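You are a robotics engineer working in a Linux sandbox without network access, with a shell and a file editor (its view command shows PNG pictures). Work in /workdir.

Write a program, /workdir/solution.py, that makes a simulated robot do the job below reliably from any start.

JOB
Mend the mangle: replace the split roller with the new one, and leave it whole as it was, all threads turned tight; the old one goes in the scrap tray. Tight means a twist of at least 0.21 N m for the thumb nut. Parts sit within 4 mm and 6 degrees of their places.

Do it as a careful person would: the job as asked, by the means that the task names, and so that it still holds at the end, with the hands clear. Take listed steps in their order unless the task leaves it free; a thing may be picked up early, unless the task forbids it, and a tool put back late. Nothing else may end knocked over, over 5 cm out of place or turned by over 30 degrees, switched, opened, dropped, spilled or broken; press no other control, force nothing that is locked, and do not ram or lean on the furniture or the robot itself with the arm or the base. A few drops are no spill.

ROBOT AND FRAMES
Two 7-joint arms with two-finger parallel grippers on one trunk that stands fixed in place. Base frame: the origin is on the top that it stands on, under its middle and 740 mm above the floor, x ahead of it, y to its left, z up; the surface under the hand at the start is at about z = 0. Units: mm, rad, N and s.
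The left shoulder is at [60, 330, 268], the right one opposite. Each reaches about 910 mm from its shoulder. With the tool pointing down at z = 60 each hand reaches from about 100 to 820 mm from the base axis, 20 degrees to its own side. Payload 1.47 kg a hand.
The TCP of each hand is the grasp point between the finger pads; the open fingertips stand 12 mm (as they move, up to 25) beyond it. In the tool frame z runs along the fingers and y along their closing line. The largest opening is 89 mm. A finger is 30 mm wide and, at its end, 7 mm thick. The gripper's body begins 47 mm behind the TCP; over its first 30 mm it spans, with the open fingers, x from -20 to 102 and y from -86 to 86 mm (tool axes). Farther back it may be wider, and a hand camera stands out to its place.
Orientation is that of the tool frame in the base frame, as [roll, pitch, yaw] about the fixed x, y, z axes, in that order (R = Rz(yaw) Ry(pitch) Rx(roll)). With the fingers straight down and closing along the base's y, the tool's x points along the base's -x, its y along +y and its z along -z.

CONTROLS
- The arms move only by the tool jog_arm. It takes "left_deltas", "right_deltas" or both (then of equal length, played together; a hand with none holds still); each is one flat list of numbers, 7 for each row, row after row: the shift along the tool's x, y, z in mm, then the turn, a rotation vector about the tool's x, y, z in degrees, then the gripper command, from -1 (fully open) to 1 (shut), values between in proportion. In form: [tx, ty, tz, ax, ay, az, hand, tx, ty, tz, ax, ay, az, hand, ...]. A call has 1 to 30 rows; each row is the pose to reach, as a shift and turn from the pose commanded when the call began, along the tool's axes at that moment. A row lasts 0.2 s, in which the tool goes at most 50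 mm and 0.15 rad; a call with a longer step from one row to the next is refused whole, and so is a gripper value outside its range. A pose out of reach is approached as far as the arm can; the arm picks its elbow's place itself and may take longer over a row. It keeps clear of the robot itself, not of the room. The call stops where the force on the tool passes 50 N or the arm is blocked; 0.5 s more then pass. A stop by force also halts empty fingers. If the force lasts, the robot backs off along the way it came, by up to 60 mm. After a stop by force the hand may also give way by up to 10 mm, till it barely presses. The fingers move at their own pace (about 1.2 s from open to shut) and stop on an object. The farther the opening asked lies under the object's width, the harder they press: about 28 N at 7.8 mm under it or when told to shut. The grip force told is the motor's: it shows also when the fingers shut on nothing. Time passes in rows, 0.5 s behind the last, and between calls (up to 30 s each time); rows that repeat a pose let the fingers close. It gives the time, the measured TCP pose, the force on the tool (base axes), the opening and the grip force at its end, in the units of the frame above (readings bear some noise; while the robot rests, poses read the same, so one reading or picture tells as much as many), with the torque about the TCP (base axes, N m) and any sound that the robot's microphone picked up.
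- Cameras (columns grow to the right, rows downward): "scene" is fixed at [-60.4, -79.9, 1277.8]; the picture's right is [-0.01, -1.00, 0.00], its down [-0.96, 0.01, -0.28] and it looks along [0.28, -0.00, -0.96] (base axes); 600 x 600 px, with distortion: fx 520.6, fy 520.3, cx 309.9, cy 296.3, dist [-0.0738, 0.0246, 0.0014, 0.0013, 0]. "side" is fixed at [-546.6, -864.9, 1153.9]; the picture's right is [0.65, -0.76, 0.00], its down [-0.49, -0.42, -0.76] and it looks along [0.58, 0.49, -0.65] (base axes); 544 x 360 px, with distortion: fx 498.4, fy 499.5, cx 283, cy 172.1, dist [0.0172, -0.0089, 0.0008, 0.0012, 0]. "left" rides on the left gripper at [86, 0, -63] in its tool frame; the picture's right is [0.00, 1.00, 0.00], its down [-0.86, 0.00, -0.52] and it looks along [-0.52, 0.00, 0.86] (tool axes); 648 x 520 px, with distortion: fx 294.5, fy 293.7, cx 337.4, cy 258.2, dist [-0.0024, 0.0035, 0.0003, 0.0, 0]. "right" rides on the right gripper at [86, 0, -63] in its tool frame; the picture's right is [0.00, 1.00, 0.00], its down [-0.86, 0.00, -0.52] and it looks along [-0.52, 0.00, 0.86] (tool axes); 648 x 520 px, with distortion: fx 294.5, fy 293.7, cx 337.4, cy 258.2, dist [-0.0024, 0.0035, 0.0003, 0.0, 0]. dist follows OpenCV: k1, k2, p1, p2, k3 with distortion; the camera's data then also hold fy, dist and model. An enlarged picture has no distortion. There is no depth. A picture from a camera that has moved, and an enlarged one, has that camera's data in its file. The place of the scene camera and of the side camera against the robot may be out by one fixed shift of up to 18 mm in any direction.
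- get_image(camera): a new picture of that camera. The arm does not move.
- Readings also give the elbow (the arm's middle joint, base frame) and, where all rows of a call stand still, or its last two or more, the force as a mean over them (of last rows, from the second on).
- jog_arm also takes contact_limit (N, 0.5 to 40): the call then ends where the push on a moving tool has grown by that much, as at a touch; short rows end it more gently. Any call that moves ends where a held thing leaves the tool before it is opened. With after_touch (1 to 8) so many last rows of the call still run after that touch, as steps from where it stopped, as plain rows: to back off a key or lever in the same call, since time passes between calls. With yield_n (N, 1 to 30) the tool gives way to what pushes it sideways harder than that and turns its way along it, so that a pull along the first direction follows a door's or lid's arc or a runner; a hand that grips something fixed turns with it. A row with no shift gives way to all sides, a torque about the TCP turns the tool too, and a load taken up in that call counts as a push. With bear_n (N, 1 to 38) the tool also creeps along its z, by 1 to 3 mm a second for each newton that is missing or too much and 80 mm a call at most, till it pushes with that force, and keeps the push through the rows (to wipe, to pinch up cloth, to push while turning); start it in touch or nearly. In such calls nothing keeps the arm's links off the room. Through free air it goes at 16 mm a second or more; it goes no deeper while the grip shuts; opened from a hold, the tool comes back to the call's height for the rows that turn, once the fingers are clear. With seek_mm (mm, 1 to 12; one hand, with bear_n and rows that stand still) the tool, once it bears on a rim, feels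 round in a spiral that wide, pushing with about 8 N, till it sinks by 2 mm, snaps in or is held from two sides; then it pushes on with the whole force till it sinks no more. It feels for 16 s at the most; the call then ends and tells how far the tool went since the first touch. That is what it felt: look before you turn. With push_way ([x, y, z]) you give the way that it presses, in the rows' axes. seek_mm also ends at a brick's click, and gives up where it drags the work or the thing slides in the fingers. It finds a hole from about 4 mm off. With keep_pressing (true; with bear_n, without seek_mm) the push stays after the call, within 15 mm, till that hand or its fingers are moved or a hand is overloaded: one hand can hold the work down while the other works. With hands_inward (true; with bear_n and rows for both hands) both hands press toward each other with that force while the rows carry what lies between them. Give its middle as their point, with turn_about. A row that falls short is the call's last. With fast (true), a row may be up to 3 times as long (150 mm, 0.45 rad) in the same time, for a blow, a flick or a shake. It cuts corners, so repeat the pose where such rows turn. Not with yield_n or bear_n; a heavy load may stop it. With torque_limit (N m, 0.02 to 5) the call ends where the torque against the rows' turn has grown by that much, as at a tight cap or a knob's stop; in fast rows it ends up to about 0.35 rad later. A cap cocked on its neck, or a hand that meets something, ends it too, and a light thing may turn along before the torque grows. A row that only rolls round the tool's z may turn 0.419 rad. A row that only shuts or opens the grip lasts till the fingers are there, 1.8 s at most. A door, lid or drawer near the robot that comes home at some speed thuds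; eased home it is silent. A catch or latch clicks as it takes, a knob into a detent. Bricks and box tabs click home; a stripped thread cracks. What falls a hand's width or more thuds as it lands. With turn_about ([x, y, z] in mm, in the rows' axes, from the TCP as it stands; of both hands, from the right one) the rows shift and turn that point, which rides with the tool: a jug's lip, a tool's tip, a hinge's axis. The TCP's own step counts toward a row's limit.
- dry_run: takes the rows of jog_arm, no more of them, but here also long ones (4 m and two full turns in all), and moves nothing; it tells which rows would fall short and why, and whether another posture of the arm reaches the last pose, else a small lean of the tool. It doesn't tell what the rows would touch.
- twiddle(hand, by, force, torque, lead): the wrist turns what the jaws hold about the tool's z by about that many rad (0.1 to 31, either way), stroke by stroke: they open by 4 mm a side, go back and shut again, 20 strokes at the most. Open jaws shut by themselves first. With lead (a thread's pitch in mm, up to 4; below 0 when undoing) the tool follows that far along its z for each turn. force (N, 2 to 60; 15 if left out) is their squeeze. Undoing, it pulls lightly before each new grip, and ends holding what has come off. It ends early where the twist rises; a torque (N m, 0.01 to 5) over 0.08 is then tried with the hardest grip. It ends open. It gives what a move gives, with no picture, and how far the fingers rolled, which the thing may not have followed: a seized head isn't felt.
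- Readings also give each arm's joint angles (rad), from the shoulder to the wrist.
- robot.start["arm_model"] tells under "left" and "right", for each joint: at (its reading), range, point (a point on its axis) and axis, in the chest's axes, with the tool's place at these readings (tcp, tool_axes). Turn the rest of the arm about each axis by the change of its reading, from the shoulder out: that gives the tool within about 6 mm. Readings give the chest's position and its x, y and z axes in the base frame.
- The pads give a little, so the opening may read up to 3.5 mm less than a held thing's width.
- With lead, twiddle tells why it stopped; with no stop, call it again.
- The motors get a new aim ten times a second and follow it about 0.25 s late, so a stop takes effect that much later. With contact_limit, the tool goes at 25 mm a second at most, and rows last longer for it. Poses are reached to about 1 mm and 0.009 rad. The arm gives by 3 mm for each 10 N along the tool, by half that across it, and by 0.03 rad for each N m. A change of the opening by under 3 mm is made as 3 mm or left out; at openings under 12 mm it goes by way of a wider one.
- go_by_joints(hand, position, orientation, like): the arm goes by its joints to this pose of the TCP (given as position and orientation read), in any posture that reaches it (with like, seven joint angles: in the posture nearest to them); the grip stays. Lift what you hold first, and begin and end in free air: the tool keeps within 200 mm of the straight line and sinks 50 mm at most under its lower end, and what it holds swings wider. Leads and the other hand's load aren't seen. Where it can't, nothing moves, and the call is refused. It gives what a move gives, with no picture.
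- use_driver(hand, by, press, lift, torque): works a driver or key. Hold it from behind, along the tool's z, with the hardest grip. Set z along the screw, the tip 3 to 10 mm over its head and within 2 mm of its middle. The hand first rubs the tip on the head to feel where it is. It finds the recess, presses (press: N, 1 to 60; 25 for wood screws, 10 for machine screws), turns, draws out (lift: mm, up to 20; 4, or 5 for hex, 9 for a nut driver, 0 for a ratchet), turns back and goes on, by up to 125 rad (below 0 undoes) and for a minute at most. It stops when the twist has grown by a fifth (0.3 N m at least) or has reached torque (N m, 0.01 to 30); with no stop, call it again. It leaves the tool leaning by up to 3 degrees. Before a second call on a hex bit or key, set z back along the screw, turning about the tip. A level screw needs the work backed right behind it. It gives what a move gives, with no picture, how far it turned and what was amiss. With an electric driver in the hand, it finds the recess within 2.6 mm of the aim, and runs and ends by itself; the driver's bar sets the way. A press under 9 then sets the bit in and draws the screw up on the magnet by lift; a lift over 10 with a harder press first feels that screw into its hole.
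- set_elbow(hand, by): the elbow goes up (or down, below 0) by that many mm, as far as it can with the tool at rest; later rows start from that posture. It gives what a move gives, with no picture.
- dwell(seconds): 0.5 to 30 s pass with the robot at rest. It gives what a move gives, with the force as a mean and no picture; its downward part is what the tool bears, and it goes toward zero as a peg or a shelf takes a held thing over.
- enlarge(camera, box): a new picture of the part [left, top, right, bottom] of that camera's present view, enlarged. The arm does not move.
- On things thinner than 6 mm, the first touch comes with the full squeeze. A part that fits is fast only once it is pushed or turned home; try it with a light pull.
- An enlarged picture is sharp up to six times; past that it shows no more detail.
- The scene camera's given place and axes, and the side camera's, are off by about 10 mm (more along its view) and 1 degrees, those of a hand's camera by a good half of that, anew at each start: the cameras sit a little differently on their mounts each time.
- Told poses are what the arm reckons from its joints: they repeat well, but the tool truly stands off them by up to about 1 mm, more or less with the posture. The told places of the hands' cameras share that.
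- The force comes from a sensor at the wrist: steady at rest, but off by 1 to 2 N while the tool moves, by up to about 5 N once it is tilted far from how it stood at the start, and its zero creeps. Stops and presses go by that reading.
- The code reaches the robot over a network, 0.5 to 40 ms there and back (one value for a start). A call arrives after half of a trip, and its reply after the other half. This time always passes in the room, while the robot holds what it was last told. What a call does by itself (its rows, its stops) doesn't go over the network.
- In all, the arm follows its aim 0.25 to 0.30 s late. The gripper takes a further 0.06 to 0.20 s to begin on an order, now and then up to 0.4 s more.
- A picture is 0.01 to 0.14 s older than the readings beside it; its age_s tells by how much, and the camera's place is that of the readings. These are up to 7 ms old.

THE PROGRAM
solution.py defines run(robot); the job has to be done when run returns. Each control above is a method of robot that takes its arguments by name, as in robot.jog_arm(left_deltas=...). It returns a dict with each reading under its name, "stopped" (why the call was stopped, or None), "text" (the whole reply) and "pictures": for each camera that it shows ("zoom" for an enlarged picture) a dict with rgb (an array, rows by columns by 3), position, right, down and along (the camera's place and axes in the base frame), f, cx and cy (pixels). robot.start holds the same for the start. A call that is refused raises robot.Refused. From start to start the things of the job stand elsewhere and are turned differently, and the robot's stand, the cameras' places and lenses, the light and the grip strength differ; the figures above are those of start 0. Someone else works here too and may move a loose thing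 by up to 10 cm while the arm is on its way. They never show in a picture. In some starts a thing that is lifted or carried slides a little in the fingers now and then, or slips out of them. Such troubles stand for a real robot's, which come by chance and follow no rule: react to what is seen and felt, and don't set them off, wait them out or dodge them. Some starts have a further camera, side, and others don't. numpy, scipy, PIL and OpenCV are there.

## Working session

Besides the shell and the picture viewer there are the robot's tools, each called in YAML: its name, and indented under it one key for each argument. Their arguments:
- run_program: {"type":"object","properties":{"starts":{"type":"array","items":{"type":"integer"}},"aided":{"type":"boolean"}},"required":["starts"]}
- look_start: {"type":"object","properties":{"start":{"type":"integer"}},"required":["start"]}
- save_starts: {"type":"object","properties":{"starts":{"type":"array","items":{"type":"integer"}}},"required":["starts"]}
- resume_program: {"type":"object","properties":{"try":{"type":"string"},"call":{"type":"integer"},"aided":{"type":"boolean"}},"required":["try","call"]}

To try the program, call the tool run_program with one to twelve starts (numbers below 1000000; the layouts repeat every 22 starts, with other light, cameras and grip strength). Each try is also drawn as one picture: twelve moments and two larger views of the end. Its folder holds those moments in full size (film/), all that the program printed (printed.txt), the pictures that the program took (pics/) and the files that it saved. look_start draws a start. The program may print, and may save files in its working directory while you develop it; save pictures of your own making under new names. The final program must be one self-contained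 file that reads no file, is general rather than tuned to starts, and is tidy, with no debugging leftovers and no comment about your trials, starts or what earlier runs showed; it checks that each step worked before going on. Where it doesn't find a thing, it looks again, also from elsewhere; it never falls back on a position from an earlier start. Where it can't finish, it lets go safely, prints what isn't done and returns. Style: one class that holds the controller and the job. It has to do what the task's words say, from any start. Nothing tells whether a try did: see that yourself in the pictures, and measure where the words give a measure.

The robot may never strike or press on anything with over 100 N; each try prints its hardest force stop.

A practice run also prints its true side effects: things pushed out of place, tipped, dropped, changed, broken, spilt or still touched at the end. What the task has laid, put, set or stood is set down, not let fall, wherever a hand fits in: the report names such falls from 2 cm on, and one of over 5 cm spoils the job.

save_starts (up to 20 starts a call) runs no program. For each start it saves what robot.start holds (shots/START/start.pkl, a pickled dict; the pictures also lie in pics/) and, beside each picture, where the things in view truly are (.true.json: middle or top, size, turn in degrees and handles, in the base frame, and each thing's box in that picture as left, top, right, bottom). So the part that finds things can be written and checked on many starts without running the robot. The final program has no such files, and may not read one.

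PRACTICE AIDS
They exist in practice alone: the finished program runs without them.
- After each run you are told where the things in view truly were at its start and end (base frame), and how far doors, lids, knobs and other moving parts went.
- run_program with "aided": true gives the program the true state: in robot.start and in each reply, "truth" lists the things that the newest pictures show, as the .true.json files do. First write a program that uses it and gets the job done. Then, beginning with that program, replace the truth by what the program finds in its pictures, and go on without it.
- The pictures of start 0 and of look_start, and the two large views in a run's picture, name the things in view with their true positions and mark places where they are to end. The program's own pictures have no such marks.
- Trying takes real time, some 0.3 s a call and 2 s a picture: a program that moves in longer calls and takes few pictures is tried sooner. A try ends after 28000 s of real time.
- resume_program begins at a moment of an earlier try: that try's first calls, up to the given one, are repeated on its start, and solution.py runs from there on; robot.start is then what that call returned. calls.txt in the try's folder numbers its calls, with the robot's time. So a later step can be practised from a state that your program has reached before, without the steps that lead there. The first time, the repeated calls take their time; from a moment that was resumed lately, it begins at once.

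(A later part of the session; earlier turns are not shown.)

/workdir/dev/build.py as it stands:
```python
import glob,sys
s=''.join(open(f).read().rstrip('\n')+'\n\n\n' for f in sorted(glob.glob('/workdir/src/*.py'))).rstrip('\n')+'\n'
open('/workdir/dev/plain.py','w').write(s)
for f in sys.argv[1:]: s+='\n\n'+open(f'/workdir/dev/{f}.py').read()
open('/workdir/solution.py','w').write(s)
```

```bash
cd /workdir; cat src/10_solids.py src/30_vision.py src/35_search.py
```

```text
# --------------------------------------------------------------------------------------------- shapes

def solid(points, colour="any"):
    """Convex body with its face planes, and its edges with the normals of the faces beside them."""
    points = np.asarray(points, float)
    hull = ConvexHull(points)
    edges = []
    for face, neighbours in enumerate(hull.neighbors):
        for corner, other in enumerate(neighbours):
            normals = hull.equations[[face, other], :3]
            if face < other and normals[0] @ normals[1] < 0.99999:
                edges.append((points[np.delete(hull.simplices[face], corner)], normals))
    corners = points[hull.vertices]
    middle = (corners.min(0) + corners.max(0)) / 2
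    return Record(corners=corners, planes=np.unique(hull.equations.round(6), axis=0), edges=edges, middle=middle,
                  radius=np.linalg.norm(corners - middle, axis=1).max(), colour=colour)


def box(xs, ys, zs, colour="any", ease=0.0):
    """Box between two values of each coordinate, its edges rounded with the radius ease."""
    corners = np.array(list(itertools.product(xs, ys, zs)), float)
    if ease:
        outward = np.sign(corners - corners.mean(0))
        bulges = np.r_[np.eye(3), (1 - np.eye(3)) / math.sqrt(2)]
        corners = ((corners - ease * outward)[:, None] + ease * outward[:, None] * bulges).reshape(-1, 3)
    return solid(corners, colour)


def rod(radius, ends, colour="any", axis=2, at=(0, 0), sides=36):
    """Cylinder along a coordinate axis; at holds its other two coordinates."""
    ring = [(at[0] + radius * math.cos(a), at[1] + radius * math.sin(a)) for a in np.arange(sides) * 2 * math.pi / sides]
    return solid([(*point[:axis], end, *point[axis:]) for point in ring for end in ends], colour)


def depth_in(body, points):
    """How far points lie inside a convex body; below 0 outside."""
    return -(points @ body.planes[:, :3].T + body.planes[:, 3]).max(1)


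def shape(solids, spacing, bores=()):
    """A thing made of convex bodies, with points along its edges. A bore (x, y, z, radius) adds the rim of a hole
    in a top face."""
    marks = []
    for body in solids:
        found = []
        for (a, b), normals in body.edges:
            length = np.linalg.norm(b - a)
            count = round(length / spacing + 0.3)
            for share in (np.arange(count) + 0.5) / count:
                found.append([a + share * (b - a), (b - a) / length, *normals])
        found = np.array(found)
        for other in solids:
            if other is not body:
                found = found[depth_in(other, found[:, 0]) < -0.05]
        marks.append(found)
    for x, y, z, radius in bores:
        marks.append([[(x + radius * math.cos(a), y + radius * math.sin(a), z), (-math.sin(a), math.cos(a), 0), UP, UP]
                      for a in np.arange(16) * math.pi / 8])
    marks = np.concatenate(marks)
    bend = (marks[:, 2] * marks[:, 3]).sum(1)
    return Record(solids=solids, points=marks[:, 0], tangents=marks[:, 1], normals=marks[:, 2:],
                  sharp=(bend < 0.5) | (bend > 0.99999), corners=np.concatenate([body.corners for body in solids]))


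def joined(things):
    """One shape made of several, given as (shape, pose)."""
    solids = []
    for form, pose in things:
        for body in form.solids:
            normals = body.planes[:, :3] @ pose[:3, :3].T
            solids.append(Record(planes=np.c_[normals, body.planes[:, 3] - normals @ pose[:3, 3]], radius=body.radius,
                                 middle=moved(pose, body.middle), corners=moved(pose, body.corners), colour=body.colour))
    return Record(solids=solids, corners=np.concatenate([body.corners for body in solids]),
                  points=np.concatenate([moved(pose, form.points) for form, pose in things]),
                  tangents=np.concatenate([form.tangents @ pose[:3, :3].T for form, pose in things]),
                  normals=np.concatenate([form.normals @ pose[:3, :3].T for form, pose in things]),
                  sharp=np.concatenate([form.sharp for form, _ in things]))


# --------------------------------------------------------------------------------------------- vision

def camera_of(picture):
    """The told pose of a picture's camera."""
    pose = shift(*picture["position"])
    pose[:3, :3] = Rotation.from_matrix(np.array([picture[axis] for axis in ("right", "down", "along")]).T).as_matrix()
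    return pose


def view_of(picture):
    """A picture without distortion."""
    rgb = np.ascontiguousarray(picture["rgb"][:, :, :3], np.uint8)
    lens = np.array([[picture["f"], 0, picture["cx"]], [0, picture.get("fy", picture["f"]), picture["cy"]], [0, 0, 1.0]])
    if np.any(picture.get("dist", 0)):
        maps = cv2.initUndistortRectifyMap(lens, np.array(picture["dist"], float), None, lens, rgb.shape[1::-1], cv2.CV_32F)
        rgb = cv2.remap(rgb, *maps, cv2.INTER_CUBIC, borderMode=cv2.BORDER_REPLICATE)
    tone = np.sqrt(cv2.GaussianBlur(rgb.astype(np.float32), (0, 0), 0.7) + 12) * 22
    return Record(rgb=rgb, tone=tone, lens=lens, size=np.array(rgb.shape[1::-1]))


def project(view, points):
    """Pixels and depths of points."""
    local = moved(inverse(view.pose), points)
    depth = local[..., 2]
    return local[..., :2] / np.maximum(depth, 1)[..., None] * view.lens[[0, 1], [0, 1]] + view.lens[:2, 2], depth


def in_picture(view, points, border=2):
    pixels, depth = project(view, points)
    return (depth > 20) & (pixels >= border).all(-1) & (pixels <= view.size - 1 - border).all(-1)


def on_plane(view, pixels, z):
    """The points at height z that pixels show."""
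    rays = np.c_[(np.atleast_2d(pixels) - view.lens[:2, 2]) / view.lens[[0, 1], [0, 1]], np.ones(len(np.atleast_2d(pixels)))]
    rays = rays @ view.pose[:3, :3].T
    return view.pose[:3, 3] + rays * ((z - view.pose[2, 3]) / np.minimum(rays[:, 2], -1e-3))[:, None]


def hidden(eye, points, things):
    """Which points are hidden from the eye by things, given as (shape, pose)."""
    covered = np.zeros(len(points), bool)
    for form, pose in things:
        back = inverse(pose)
        start, rays = moved(back, eye), (points - eye) @ back[:3, :3].T
        lengths = np.linalg.norm(rays, axis=1)
        for body in form.solids:
            offset = body.middle - start
            near = np.flatnonzero(~covered & (offset @ offset - (rays @ offset / lengths) ** 2 < body.radius ** 2))
            if len(near):
                speed = rays[near] @ body.planes[:, :3].T
                speed[np.abs(speed) < 1e-9] = 1e-9
                cross = -(body.planes[:, :3] @ start + body.planes[:, 3]) / speed
                enter = np.where(speed < 0, cross, 0).max(1)
                leave = np.minimum(np.where(speed > 0, cross, 1).min(1), 1)
                covered[near[(leave - enter) * lengths[near] > 0.6]] = True
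    return covered


def behind_robot(view, points):
    rays, centres = points - view.pose[:3, 3], view.balls.centres - view.pose[:3, 3]
    lengths = np.linalg.norm(rays, axis=1, keepdims=True)
    along = np.clip(rays @ centres.T / lengths, 0, lengths)
    return ((centres ** 2).sum(1) - 2 * along * (rays @ centres.T) / lengths + along ** 2 < view.balls.radii ** 2).any(1)


def visible_edges(view, form, pose, others=()):
    """The edge points of a shape that a view shows, and the direction across the edge in the picture."""
    eye = moved(inverse(pose), view.pose[:3, 3])
    sight = eye - form.points
    facing = np.einsum("nij,nj->ni", form.normals, sight / np.linalg.norm(sight, axis=1)[:, None])
    outline = (facing[:, 0] > 0) != (facing[:, 1] > 0)
    index = np.flatnonzero(outline | form.sharp & (facing.min(1) > 0.1))
    points = moved(pose, form.points[index])
    keep = in_picture(view, points, 4)
    index, points = index[keep], points[keep]
    keep = ~hidden(view.pose[:3, 3], points, [(form, pose), *others, *view.covers]) & ~behind_robot(view, points)
    index, points = index[keep], points[keep]
    pixels = project(view, points)[0]
    along = project(view, points + 0.1 * form.tangents[index] @ pose[:3, :3].T)[0] - pixels
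    along /= np.linalg.norm(along, axis=1)[:, None] + 1e-12
    return Record(index=index, points=points, pixels=pixels, along=along, across=along[:, ::-1] * [1, -1],
                  outline=outline[index])


def edge_profiles(view, edges, reach):
    """Strength of the change of colour across each edge point, at offsets from -reach to reach pixels."""
    steps = np.arange(-reach - 1, reach + 2)
    line = edges.pixels[:, None] + edges.across[:, None] * steps[None, :, None]
    colours = sum(cv2.remap(view.tone, (line + edges.along[:, None] * side).astype(np.float32), None, cv2.INTER_LINEAR,
                            borderMode=cv2.BORDER_REPLICATE) for side in (-2, -1, 0, 1, 2)) / 5
    return np.linalg.norm(colours[:, 2:] - colours[:, :-2], axis=2) / 2


def edge_peaks(profiles):
    """Offsets and strengths of the three strongest edges in each profile."""
    left, middle, right = profiles[:, :-2], profiles[:, 1:-1], profiles[:, 2:]
    peaks = np.where((middle > left) & (middle >= right), middle, 0)
    offsets = np.arange(peaks.shape[1]) - peaks.shape[1] // 2 + 0.5 * (left - right) / np.minimum(left + right - 2 * middle, -1e-6)
    best = np.argsort(-peaks, axis=1)[:, :3]
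    return np.take_along_axis(offsets, best, 1), np.take_along_axis(peaks, best, 1)


def edge_slopes(view, edges, pivot):
    """How many pixels each edge point moves across its edge for a small shift and turn in the pivot's axes."""
    local = moved(inverse(view.pose), edges.points)
    focal = view.lens[[0, 1], [0, 1]] * edges.across / local[:, 2:]
    slope = np.c_[focal, -(focal * local[:, :2]).sum(1) / local[:, 2]] @ view.pose[:3, :3].T @ pivot[:3, :3]
    return np.c_[slope, np.cross(moved(inverse(pivot), edges.points), slope)]


def sweep_edges(views, form, pose, pivot, spread, others):
    """The shift and turn within about the spread that lays most edge points on edges of the pictures."""
    tables = []
    for view in views:
        edges = visible_edges(view, form, pose, others)
        if len(edges.index) >= 8:
            slopes = edge_slopes(view, edges, pivot) * spread
            reach = int(np.clip(2 * np.median(np.linalg.norm(slopes, axis=1)) + 3, 4, 70))
            strength = edge_profiles(view, edges, reach)
            strength = strength / (strength + 0.5 * strength.max(1, keepdims=True) + 6) * (0.5 + edges.outline[:, None])
            every = 1 + len(slopes) // 300
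            tables.append((slopes[::every], strength[::every].astype(np.float32), reach))
    random = np.random.default_rng(0)
    best = np.zeros((1, 6))
    for scale, count in ((0.8, 3000), (0.35, 1500), (0.15, 1000), (0.06, 600)) if tables else ():
        tries = np.r_[best, best[random.integers(len(best), size=count)] + random.normal(size=(count, 6)) * scale]
        score = -0.004 * (tries ** 2).sum(1)
        for slopes, strength, reach in tables:
            soft = cv2.GaussianBlur(strength, (0, 1), max(0.5, 0.16 * scale * reach))
            soft -= soft.mean(1, keepdims=True)
            soft[:, [0, -1]] = 0
            columns = np.clip(np.rint(tries @ slopes.T).astype(int) + reach, 0, 2 * reach)
            score += soft[np.arange(len(slopes)), columns].mean(1) / len(tables)
        best = tries[np.argsort(-score)[:max(1, count // 100)]]
    return best[0] * spread


def fit_pose(views, form, pose, spread, pivot=None, others=(), sweep=True):
    """Lay a shape on the edges in the views. The spread tells how far the pose may be off, as a shift along and a
    turn about the axes of the pivot. Gives the pose, the share of the outline that lies on edges, how many points
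    of the outline are in sight, and the information matrix of the fit."""
    pivot = shift(*pose[:3, 3]) if pivot is None else pivot
    spread = np.asarray(spread, float) + 1e-6
    inner = inverse(pivot) @ pose
    six = sweep_edges(views, form, pose, pivot, spread, others) if sweep else np.zeros(6)
    fit = Record(pose=pose, share=0.0, count=0, information=np.eye(6) * 1e-9)
    for width in (3.0, 2.0, 1.2, 0.8, 0.8):
        pose = pivot @ pose_of(six) @ inner
        rows = []
        for view in views:
            edges = visible_edges(view, form, pose, others)
            if len(edges.index):
                grain = max(1.0, (view.lens[0, 0] / 300) ** 0.7)
                offsets, strengths = edge_peaks(edge_profiles(view, edges, int(2.5 * width * grain) + 2))
                rows.append((edge_slopes(view, edges, pivot @ shift(*six[:3])) / grain, offsets / grain, strengths, edges.outline))
        if not rows:
            return fit
        slopes, offsets, strengths, outline = (np.concatenate(column) for column in zip(*rows))
        trust = np.clip((strengths - 2) / 8, 0, 1) * np.sqrt(strengths / (strengths.max(1, keepdims=True) + 1e-6))
        step = np.zeros(6)
        for _ in range(4):
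            weights = trust * np.exp(-0.5 * ((offsets - (slopes @ step)[:, None]) / width) ** 2)
            pick = weights.argmax(1)[:, None]
            miss = np.take_along_axis(offsets, pick, 1)[:, 0]
            weight = np.take_along_axis(weights, pick, 1)[:, 0] * np.where(outline, 1.0, 0.4)
            information = slopes.T @ (slopes * weight[:, None]) * 0.5
            step = np.linalg.solve(information + np.diag(spread ** -2.0), slopes.T @ (weight * miss) * 0.5 - six / spread ** 2)
        six = six_of(shift(*(six + step)[:3]) @ turn(*step[3:]) @ turn(*six[3:]))
        hits = ((np.abs(offsets - (slopes @ step)[:, None]) < 1.0) & (strengths > 4)).any(1)
        fit = Record(pose=pivot @ pose_of(six) @ inner, share=hits[outline].sum() / max(1, outline.sum()),
                     count=int(outline.sum()), information=information)
    return fit




def colour_masks(view):
    """Sort the pixels by their colour against the table's, which is the greenest large area."""
    logs = np.log(cv2.GaussianBlur(view.rgb.astype(np.float32), (0, 0), 1.0) + 6)
    tints = logs @ np.array([[1, 0, 0], [-1, -1, 1], [0, 1, 0]], np.float32)
    some = tints[::4, ::4].reshape(-1, 3)
    some = some[some[:, 2] >= np.percentile(some[:, 2], 20)]
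    green = -some[:, 0] - 0.45 * some[:, 1]
    table = np.median(some[green >= np.percentile(green, 85)], axis=0)
    for _ in range(3):
        apart = np.abs(some - table)[:, :2].max(1)
        table = np.median(some[apart <= apart.min() + 0.05], axis=0)
    red, blue, light = np.moveaxis(tints - table, 2, 0)
    bare = (np.hypot(red, blue) < 0.08) & (light > -0.7)
    masks = {"table": bare, "any": ~bare, "blue": (blue - 1.5 * red > 0.2) & (light < -0.2), "wood": (red > 0.1) & (blue < 0.06),
             "pale": (red > 0.04) & (red < 0.22) & (blue > 0.07) & (blue < 0.3) & (light > -0.6)}
    return {colour: mask.astype(np.uint8) for colour, mask in masks.items()}


def unhidden(view, things):
    """Mask of the pixels that show neither the robot nor the things, given as (shape, pose)."""
    mask = np.ones(view.rgb.shape[:2], np.uint8)
    for pixel, depth, radius in zip(*project(view, view.balls.centres), view.balls.radii):
        if depth > radius + 30:
            cv2.circle(mask, tuple(pixel.astype(int).tolist()), int(1.25 * radius * view.lens[0, 0] / depth), 0, -1)
    for form, pose in (*things, *view.covers):
        for body in form.solids:
            pixels, depth = project(view, moved(pose, body.corners))
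            if (depth > 5).sum() > 2:
                cv2.fillConvexPoly(mask, cv2.convexHull(pixels[depth > 5].astype(np.int32)), 0)
    return cv2.erode(mask, np.ones((5, 5), np.uint8))


def grid_of(xs, ys):
    return np.dstack([*np.meshgrid(xs, ys), np.zeros((len(ys), len(xs)))])


def colour_counts(views, masks, colour, points):
    """How many views show each point of a grid, and how many of them show it in the colour."""
    seen, hits = np.zeros((2, *points.shape[:2]), np.float32)
    for view, mask in zip(views, masks):
        pixels, depth = project(view, points)
        states = cv2.remap(mask * (1 + view.colours[colour]), pixels.astype(np.float32), None, cv2.INTER_NEAREST) * (depth > 20)
        seen += states > 0
        hits += states > 1
    return seen, hits


def likely_poses(views, masks, kind, form, lying, grid, allowed):
    """Where on the grid a shape that lies this way matches the colours in the views best: (score, pose), best first."""
    cell = grid[0, 1, 0] - grid[0, 0, 0]
    corners = moved(lying, form.corners)
    steps = np.arange(-1, 1.001, 1 / (np.abs(corners[:, :2]).max() * 1.15 // cell + 6))
    steps *= cell / (steps[1] - steps[0])
    patch, layers = grid_of(steps, steps), []
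    for z in moved(lying, [(0, 0, level) for level in kind.levels])[:, 2]:
        local = moved(inverse(lying), patch.reshape(-1, 3) + z * UP)
        for colour in {body.colour for body in form.solids} - {None}:
            inside = np.any([depth_in(body, local) > -cell / 3 for body in form.solids if body.colour == colour], axis=0)
            if inside.any():
                inside = inside.reshape(patch.shape[:2]).astype(np.float32)
                ring = cv2.dilate(inside, np.ones((9, 9))) - cv2.dilate(inside, np.ones((3, 3)))
                seen, hits = colour_counts(views, masks, colour, grid + z * UP)
                layers.append(((hits - seen / 2) / (seen + 0.2), inside / inside.sum() - ring / ring.sum()))
    best, yaws = np.full(grid.shape[:2], -1.0), np.zeros(grid.shape[:2])
    for yaw in np.arange(0, kind.repeat + 1e-3, 6 * DEG):
        spin = cv2.getRotationMatrix2D((len(steps) // 2,) * 2, -yaw / DEG, 1)
        score = sum(cv2.filter2D(evidence, -1, cv2.warpAffine(kernel, spin, kernel.shape), borderType=cv2.BORDER_CONSTANT)
                    for evidence, kernel in layers) / len(layers)
        yaws[score > best] = yaw
        best = np.maximum(best, score)
    best[~allowed] = -1
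    found = []
    while len(found) < 3 and best.max() > max([0.15] + [0.6 * score for score, _ in found]):
        peak = np.unravel_index(best.argmax(), best.shape)
        found.append((best[peak], upright(*grid[peak], yaws[peak]) @ lying))
        best[np.linalg.norm(grid - grid[peak], axis=2) < 10 * cell] = -1
    return found
```

```bash
cd /workdir; sed -n 228,280p src/60_mender.py; cat dev/reach.py dev/util.py; ls; ls runs
```

```text
        self.drive(hand, ups)
        try:
            self.reply = self.robot.go_by_joints(hand=hand, position=over(goal)[:3, 3].tolist(), like=likes[costs.argmin()].tolist(),
                                                 orientation=Rotation.from_matrix(goal[:3, :3]).as_euler("xyz").tolist())
        except self.robot.Refused as refusal:
            raise RuntimeError(f"the {hand} arm can't change its posture: {refusal}") from refusal
        self.aims[hand] = self.tool(hand)
        self.check_load(hand)
        if gap(self.tool(hand), over(goal))[0] > 9:
            raise RuntimeError(f"the {hand} arm was stopped as it changed its posture")
        self.drive(hand, [*downs, goal])
        return True

    def step_aside(self, hand):
        """Take a hand out to its own side, clear of the other one's work."""
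        if hand not in self.waiting:
            if not self.go(hand, self.waiting_poses[hand]):
                raise RuntimeError(f"the {hand} arm finds no way aside")
            self.waiting.add(hand)

    def start_cost(self, hand, goal):
        """About the seconds that a hand needs to get to a pose, with those for the other one to step aside."""
        others_busy = any(other not in self.waiting for other in HANDS if other != hand)
        shunned = sum(30 for who, pose in self.shunned if who == hand and gap(pose, goal)[0] < 40 and gap(pose, goal)[1] < 0.2)
        return travel_time(self.tool(hand), goal) + 4 * others_busy + shunned

    # ------------------------------------------------------------------------------------- looking

    def view(self, hand, reply):
        """The hand camera's picture in a reply, with what of the robot may be in it."""
        view = view_of(reply["pictures"][hand])
        view.hand, view.tool, view.colours = hand, self.tool(hand), colour_masks(view)
        view.pose = view.tool @ self.mounts[hand]
        view.covers = [(finger_shape(np.clip(self.reply[hand + "_width"], 0, 89)), self.tool(hand))]
        own, (centres, radii) = arm_balls(self.arms[hand], self.angles(hand), np.zeros((0, 4))), self.fixed_balls(hand)
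        view.balls = Record(centres=np.r_[own.centres[own.links < 4], centres], radii=np.r_[own.radii[own.links < 4], radii])
        return view

    def look(self, hand):
        return self.view(hand, self.robot.get_image(camera=hand))

    def look_at(self, target, hands, earlier=(), height=370):
        """A view of a point from a handy place, from another side than the earlier views; None if there is none."""
        choices = []
        for hand in hands:
            poses = [viewpoint(target, yaw, height) for yaw in np.arange(12) * 30 * DEG]
            for pose, cost in zip(poses, self.handiness(hand, [[pose] for pose in poses], self.openings[hand])):
                alike = sum(max(0.0, pose[:3, 1] @ view.pose[:3, 0] + 0.3) for view in earlier)
                choices.append((cost + self.start_cost(hand, pose) + 8 * alike, hand, pose))
        for cost, hand, pose in sorted(choices, key=lambda choice: choice[0])[:4]:
            if np.isfinite(cost) and self.go(hand, pose):
                return self.look(hand)
        return None
import pickle, json, glob, numpy as np
def truth(i):
    T={}
    for f in glob.glob(f'/workdir/shots/{i}/pics/*.true.json'):
        for t in json.load(open(f))['things']:
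            T[(t['name'],tuple(t.get('centre',t.get('top'))))]=t
    return list(T.values())
if __name__=='__main__':
  for i in range(22):
    T=truth(i); s=''
    for n in ('thumb nut','mangle frame','new roller','scrap'):
        for t in T:
            if t['name']==n:
                c=t.get('centre',t.get('top')); s+=' %s L%3d R%3d P%3d |'%(n[-5:],np.hypot(c[0]-60,c[1]-330),np.hypot(c[0]-60,c[1]+330),np.hypot(c[0],c[1]))
    print('%2d'%i,s, [(t['name'][-6:],t['centre'][:2],t['yaw'],t['tilt'],t['foot_top_z']) for t in T if t['name'] in('new roller',) and t['centre'][2]!=34])
import pickle, json, glob, numpy as np, cv2
def start(i): return pickle.load(open(f'/workdir/shots/{i}/start.pkl','rb'))
def loadpic(path):
    d=json.load(open(path.replace('.png','.json')))
    d={k:(np.array(v,float) if isinstance(v,list) else v) for k,v in d.items()}
    d['rgb']=cv2.imread(path)[:,:,::-1].copy(); return d
def proj(p,X):
    R=np.array([p['right'],p['down'],p['along']]); Y=(np.atleast_2d(X)-p['position'])@R.T
    K=np.array([[p['f'],0,p['cx']],[0,p.get('fy',p['f']),p['cy']],[0,0,1]])
    return cv2.projectPoints(Y.astype(float),np.zeros(3),np.zeros(3),K,np.array(p.get('dist',np.zeros(5)),float))[0][:,0]
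dev
pics
runs
shots
solution.py
src
start0
summ.py
003_start16
004_start16
005_start16
006_start16
007_start16
008_start16
009_start0
009_start1
009_start2
009_start7
010_start12
010_start16
011_start4
012_start4
013_start4
```

```bash
cd /workdir; python3 dev/build.py log; cp dev/plain.py /tmp/plainA.py; (PLAIN=/tmp/plainA.py OMP_NUM_THREADS=1 nohup python3 dev/mock.py $(seq 0 21) > /tmp/sweepA.txt 2>&1 &)
```

```text
(no output)
```

run_program:
  starts: [4]
  aided: true

```text
start 4: the program ran to its end; ended at 469 s after 225 calls; force stops 0; side effects: none; picture: runs/014_start4/film.png
truly, at the start (base frame, mm): mangle frame middle [175.0, 55.0, 117.0], turned -92.0 degrees; crank roller middle [174.0, 24.0, 64.0], turned -92.0 degrees; new roller middle [300.0, -300.0, 34.0], turned 0.0 degrees; bearing block middle [179.0, 175.0, 160.0], turned 88.0 degrees; bearing block middle [171.0, -65.0, 160.0], turned -92.0 degrees; leaf spring middle [175.0, 55.0, 190.0], turned -92.0 degrees; top bar middle [175.0, 55.0, 210.0], turned -92.0 degrees; thumb nut middle [158.0, 176.0, 227.0], turned -92.0 degrees; thumb nut middle [192.0, -65.0, 227.0], turned -92.0 degrees; split roller middle [175.0, 55.0, 129.0], turned -92.0 degrees; scrap top [294.0, 433.0, 4.0], turned -70.0 degrees
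truly, at the end (base frame, mm): mangle frame middle [175.0, 55.0, 117.0], turned -92.0 degrees; crank roller middle [174.0, 24.0, 64.0], turned -92.0 degrees; new roller middle [175.0, 55.0, 129.0], turned 88.0 degrees; bearing block middle [399.0, 227.0, 26.0], turned 118.0 degrees; bearing block middle [288.0, -34.0, 15.0], turned -100.0 degrees; leaf spring middle [472.0, 348.0, 11.0], turned -152.0 degrees; top bar middle [496.0, 131.0, 8.0], turned -92.0 degrees; thumb nut middle [376.0, 132.0, 9.0], turned -57.0 degrees; thumb nut middle [376.0, -13.0, 9.0], turned -47.0 degrees; split roller middle [297.0, 431.0, 26.0], turned -160.0 degrees; scrap top [294.0, 433.0, 4.0], turned -70.0 degrees
[55] Done: take off the first thumb nut.
[79] Done: take off the second thumb nut.
[93] Done: take off the top bar.
[109] Done: take off the leaf spring.
[123] Done: take off the first bearing block.
[137] Done: take off the second bearing block.
[152] Done: scrap the split roller.
[167] Done: put in the new roller.
[173] Trying again: the fingers missed the second bearing block.
[207] Trying again: the second bearing block isn't to be seen.
[213] Trying again: no hand gets to the second bearing block.
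[215] Trying again: no hand gets to the second bearing block.
[217] Trying again: no hand gets to the second bearing block.
[219] Trying again: no hand gets to the second bearing block.
[221] Trying again: no hand gets to the second bearing block.
[223] Stopped: the second bearing block couldn't be brought to its place. Not done: put back the second bearing block, put back the first bearing block, put back the leaf spring, put back the top bar, put back the second thumb nut, put back the first thumb nut.
[225] cpu 19 t 468.8
```

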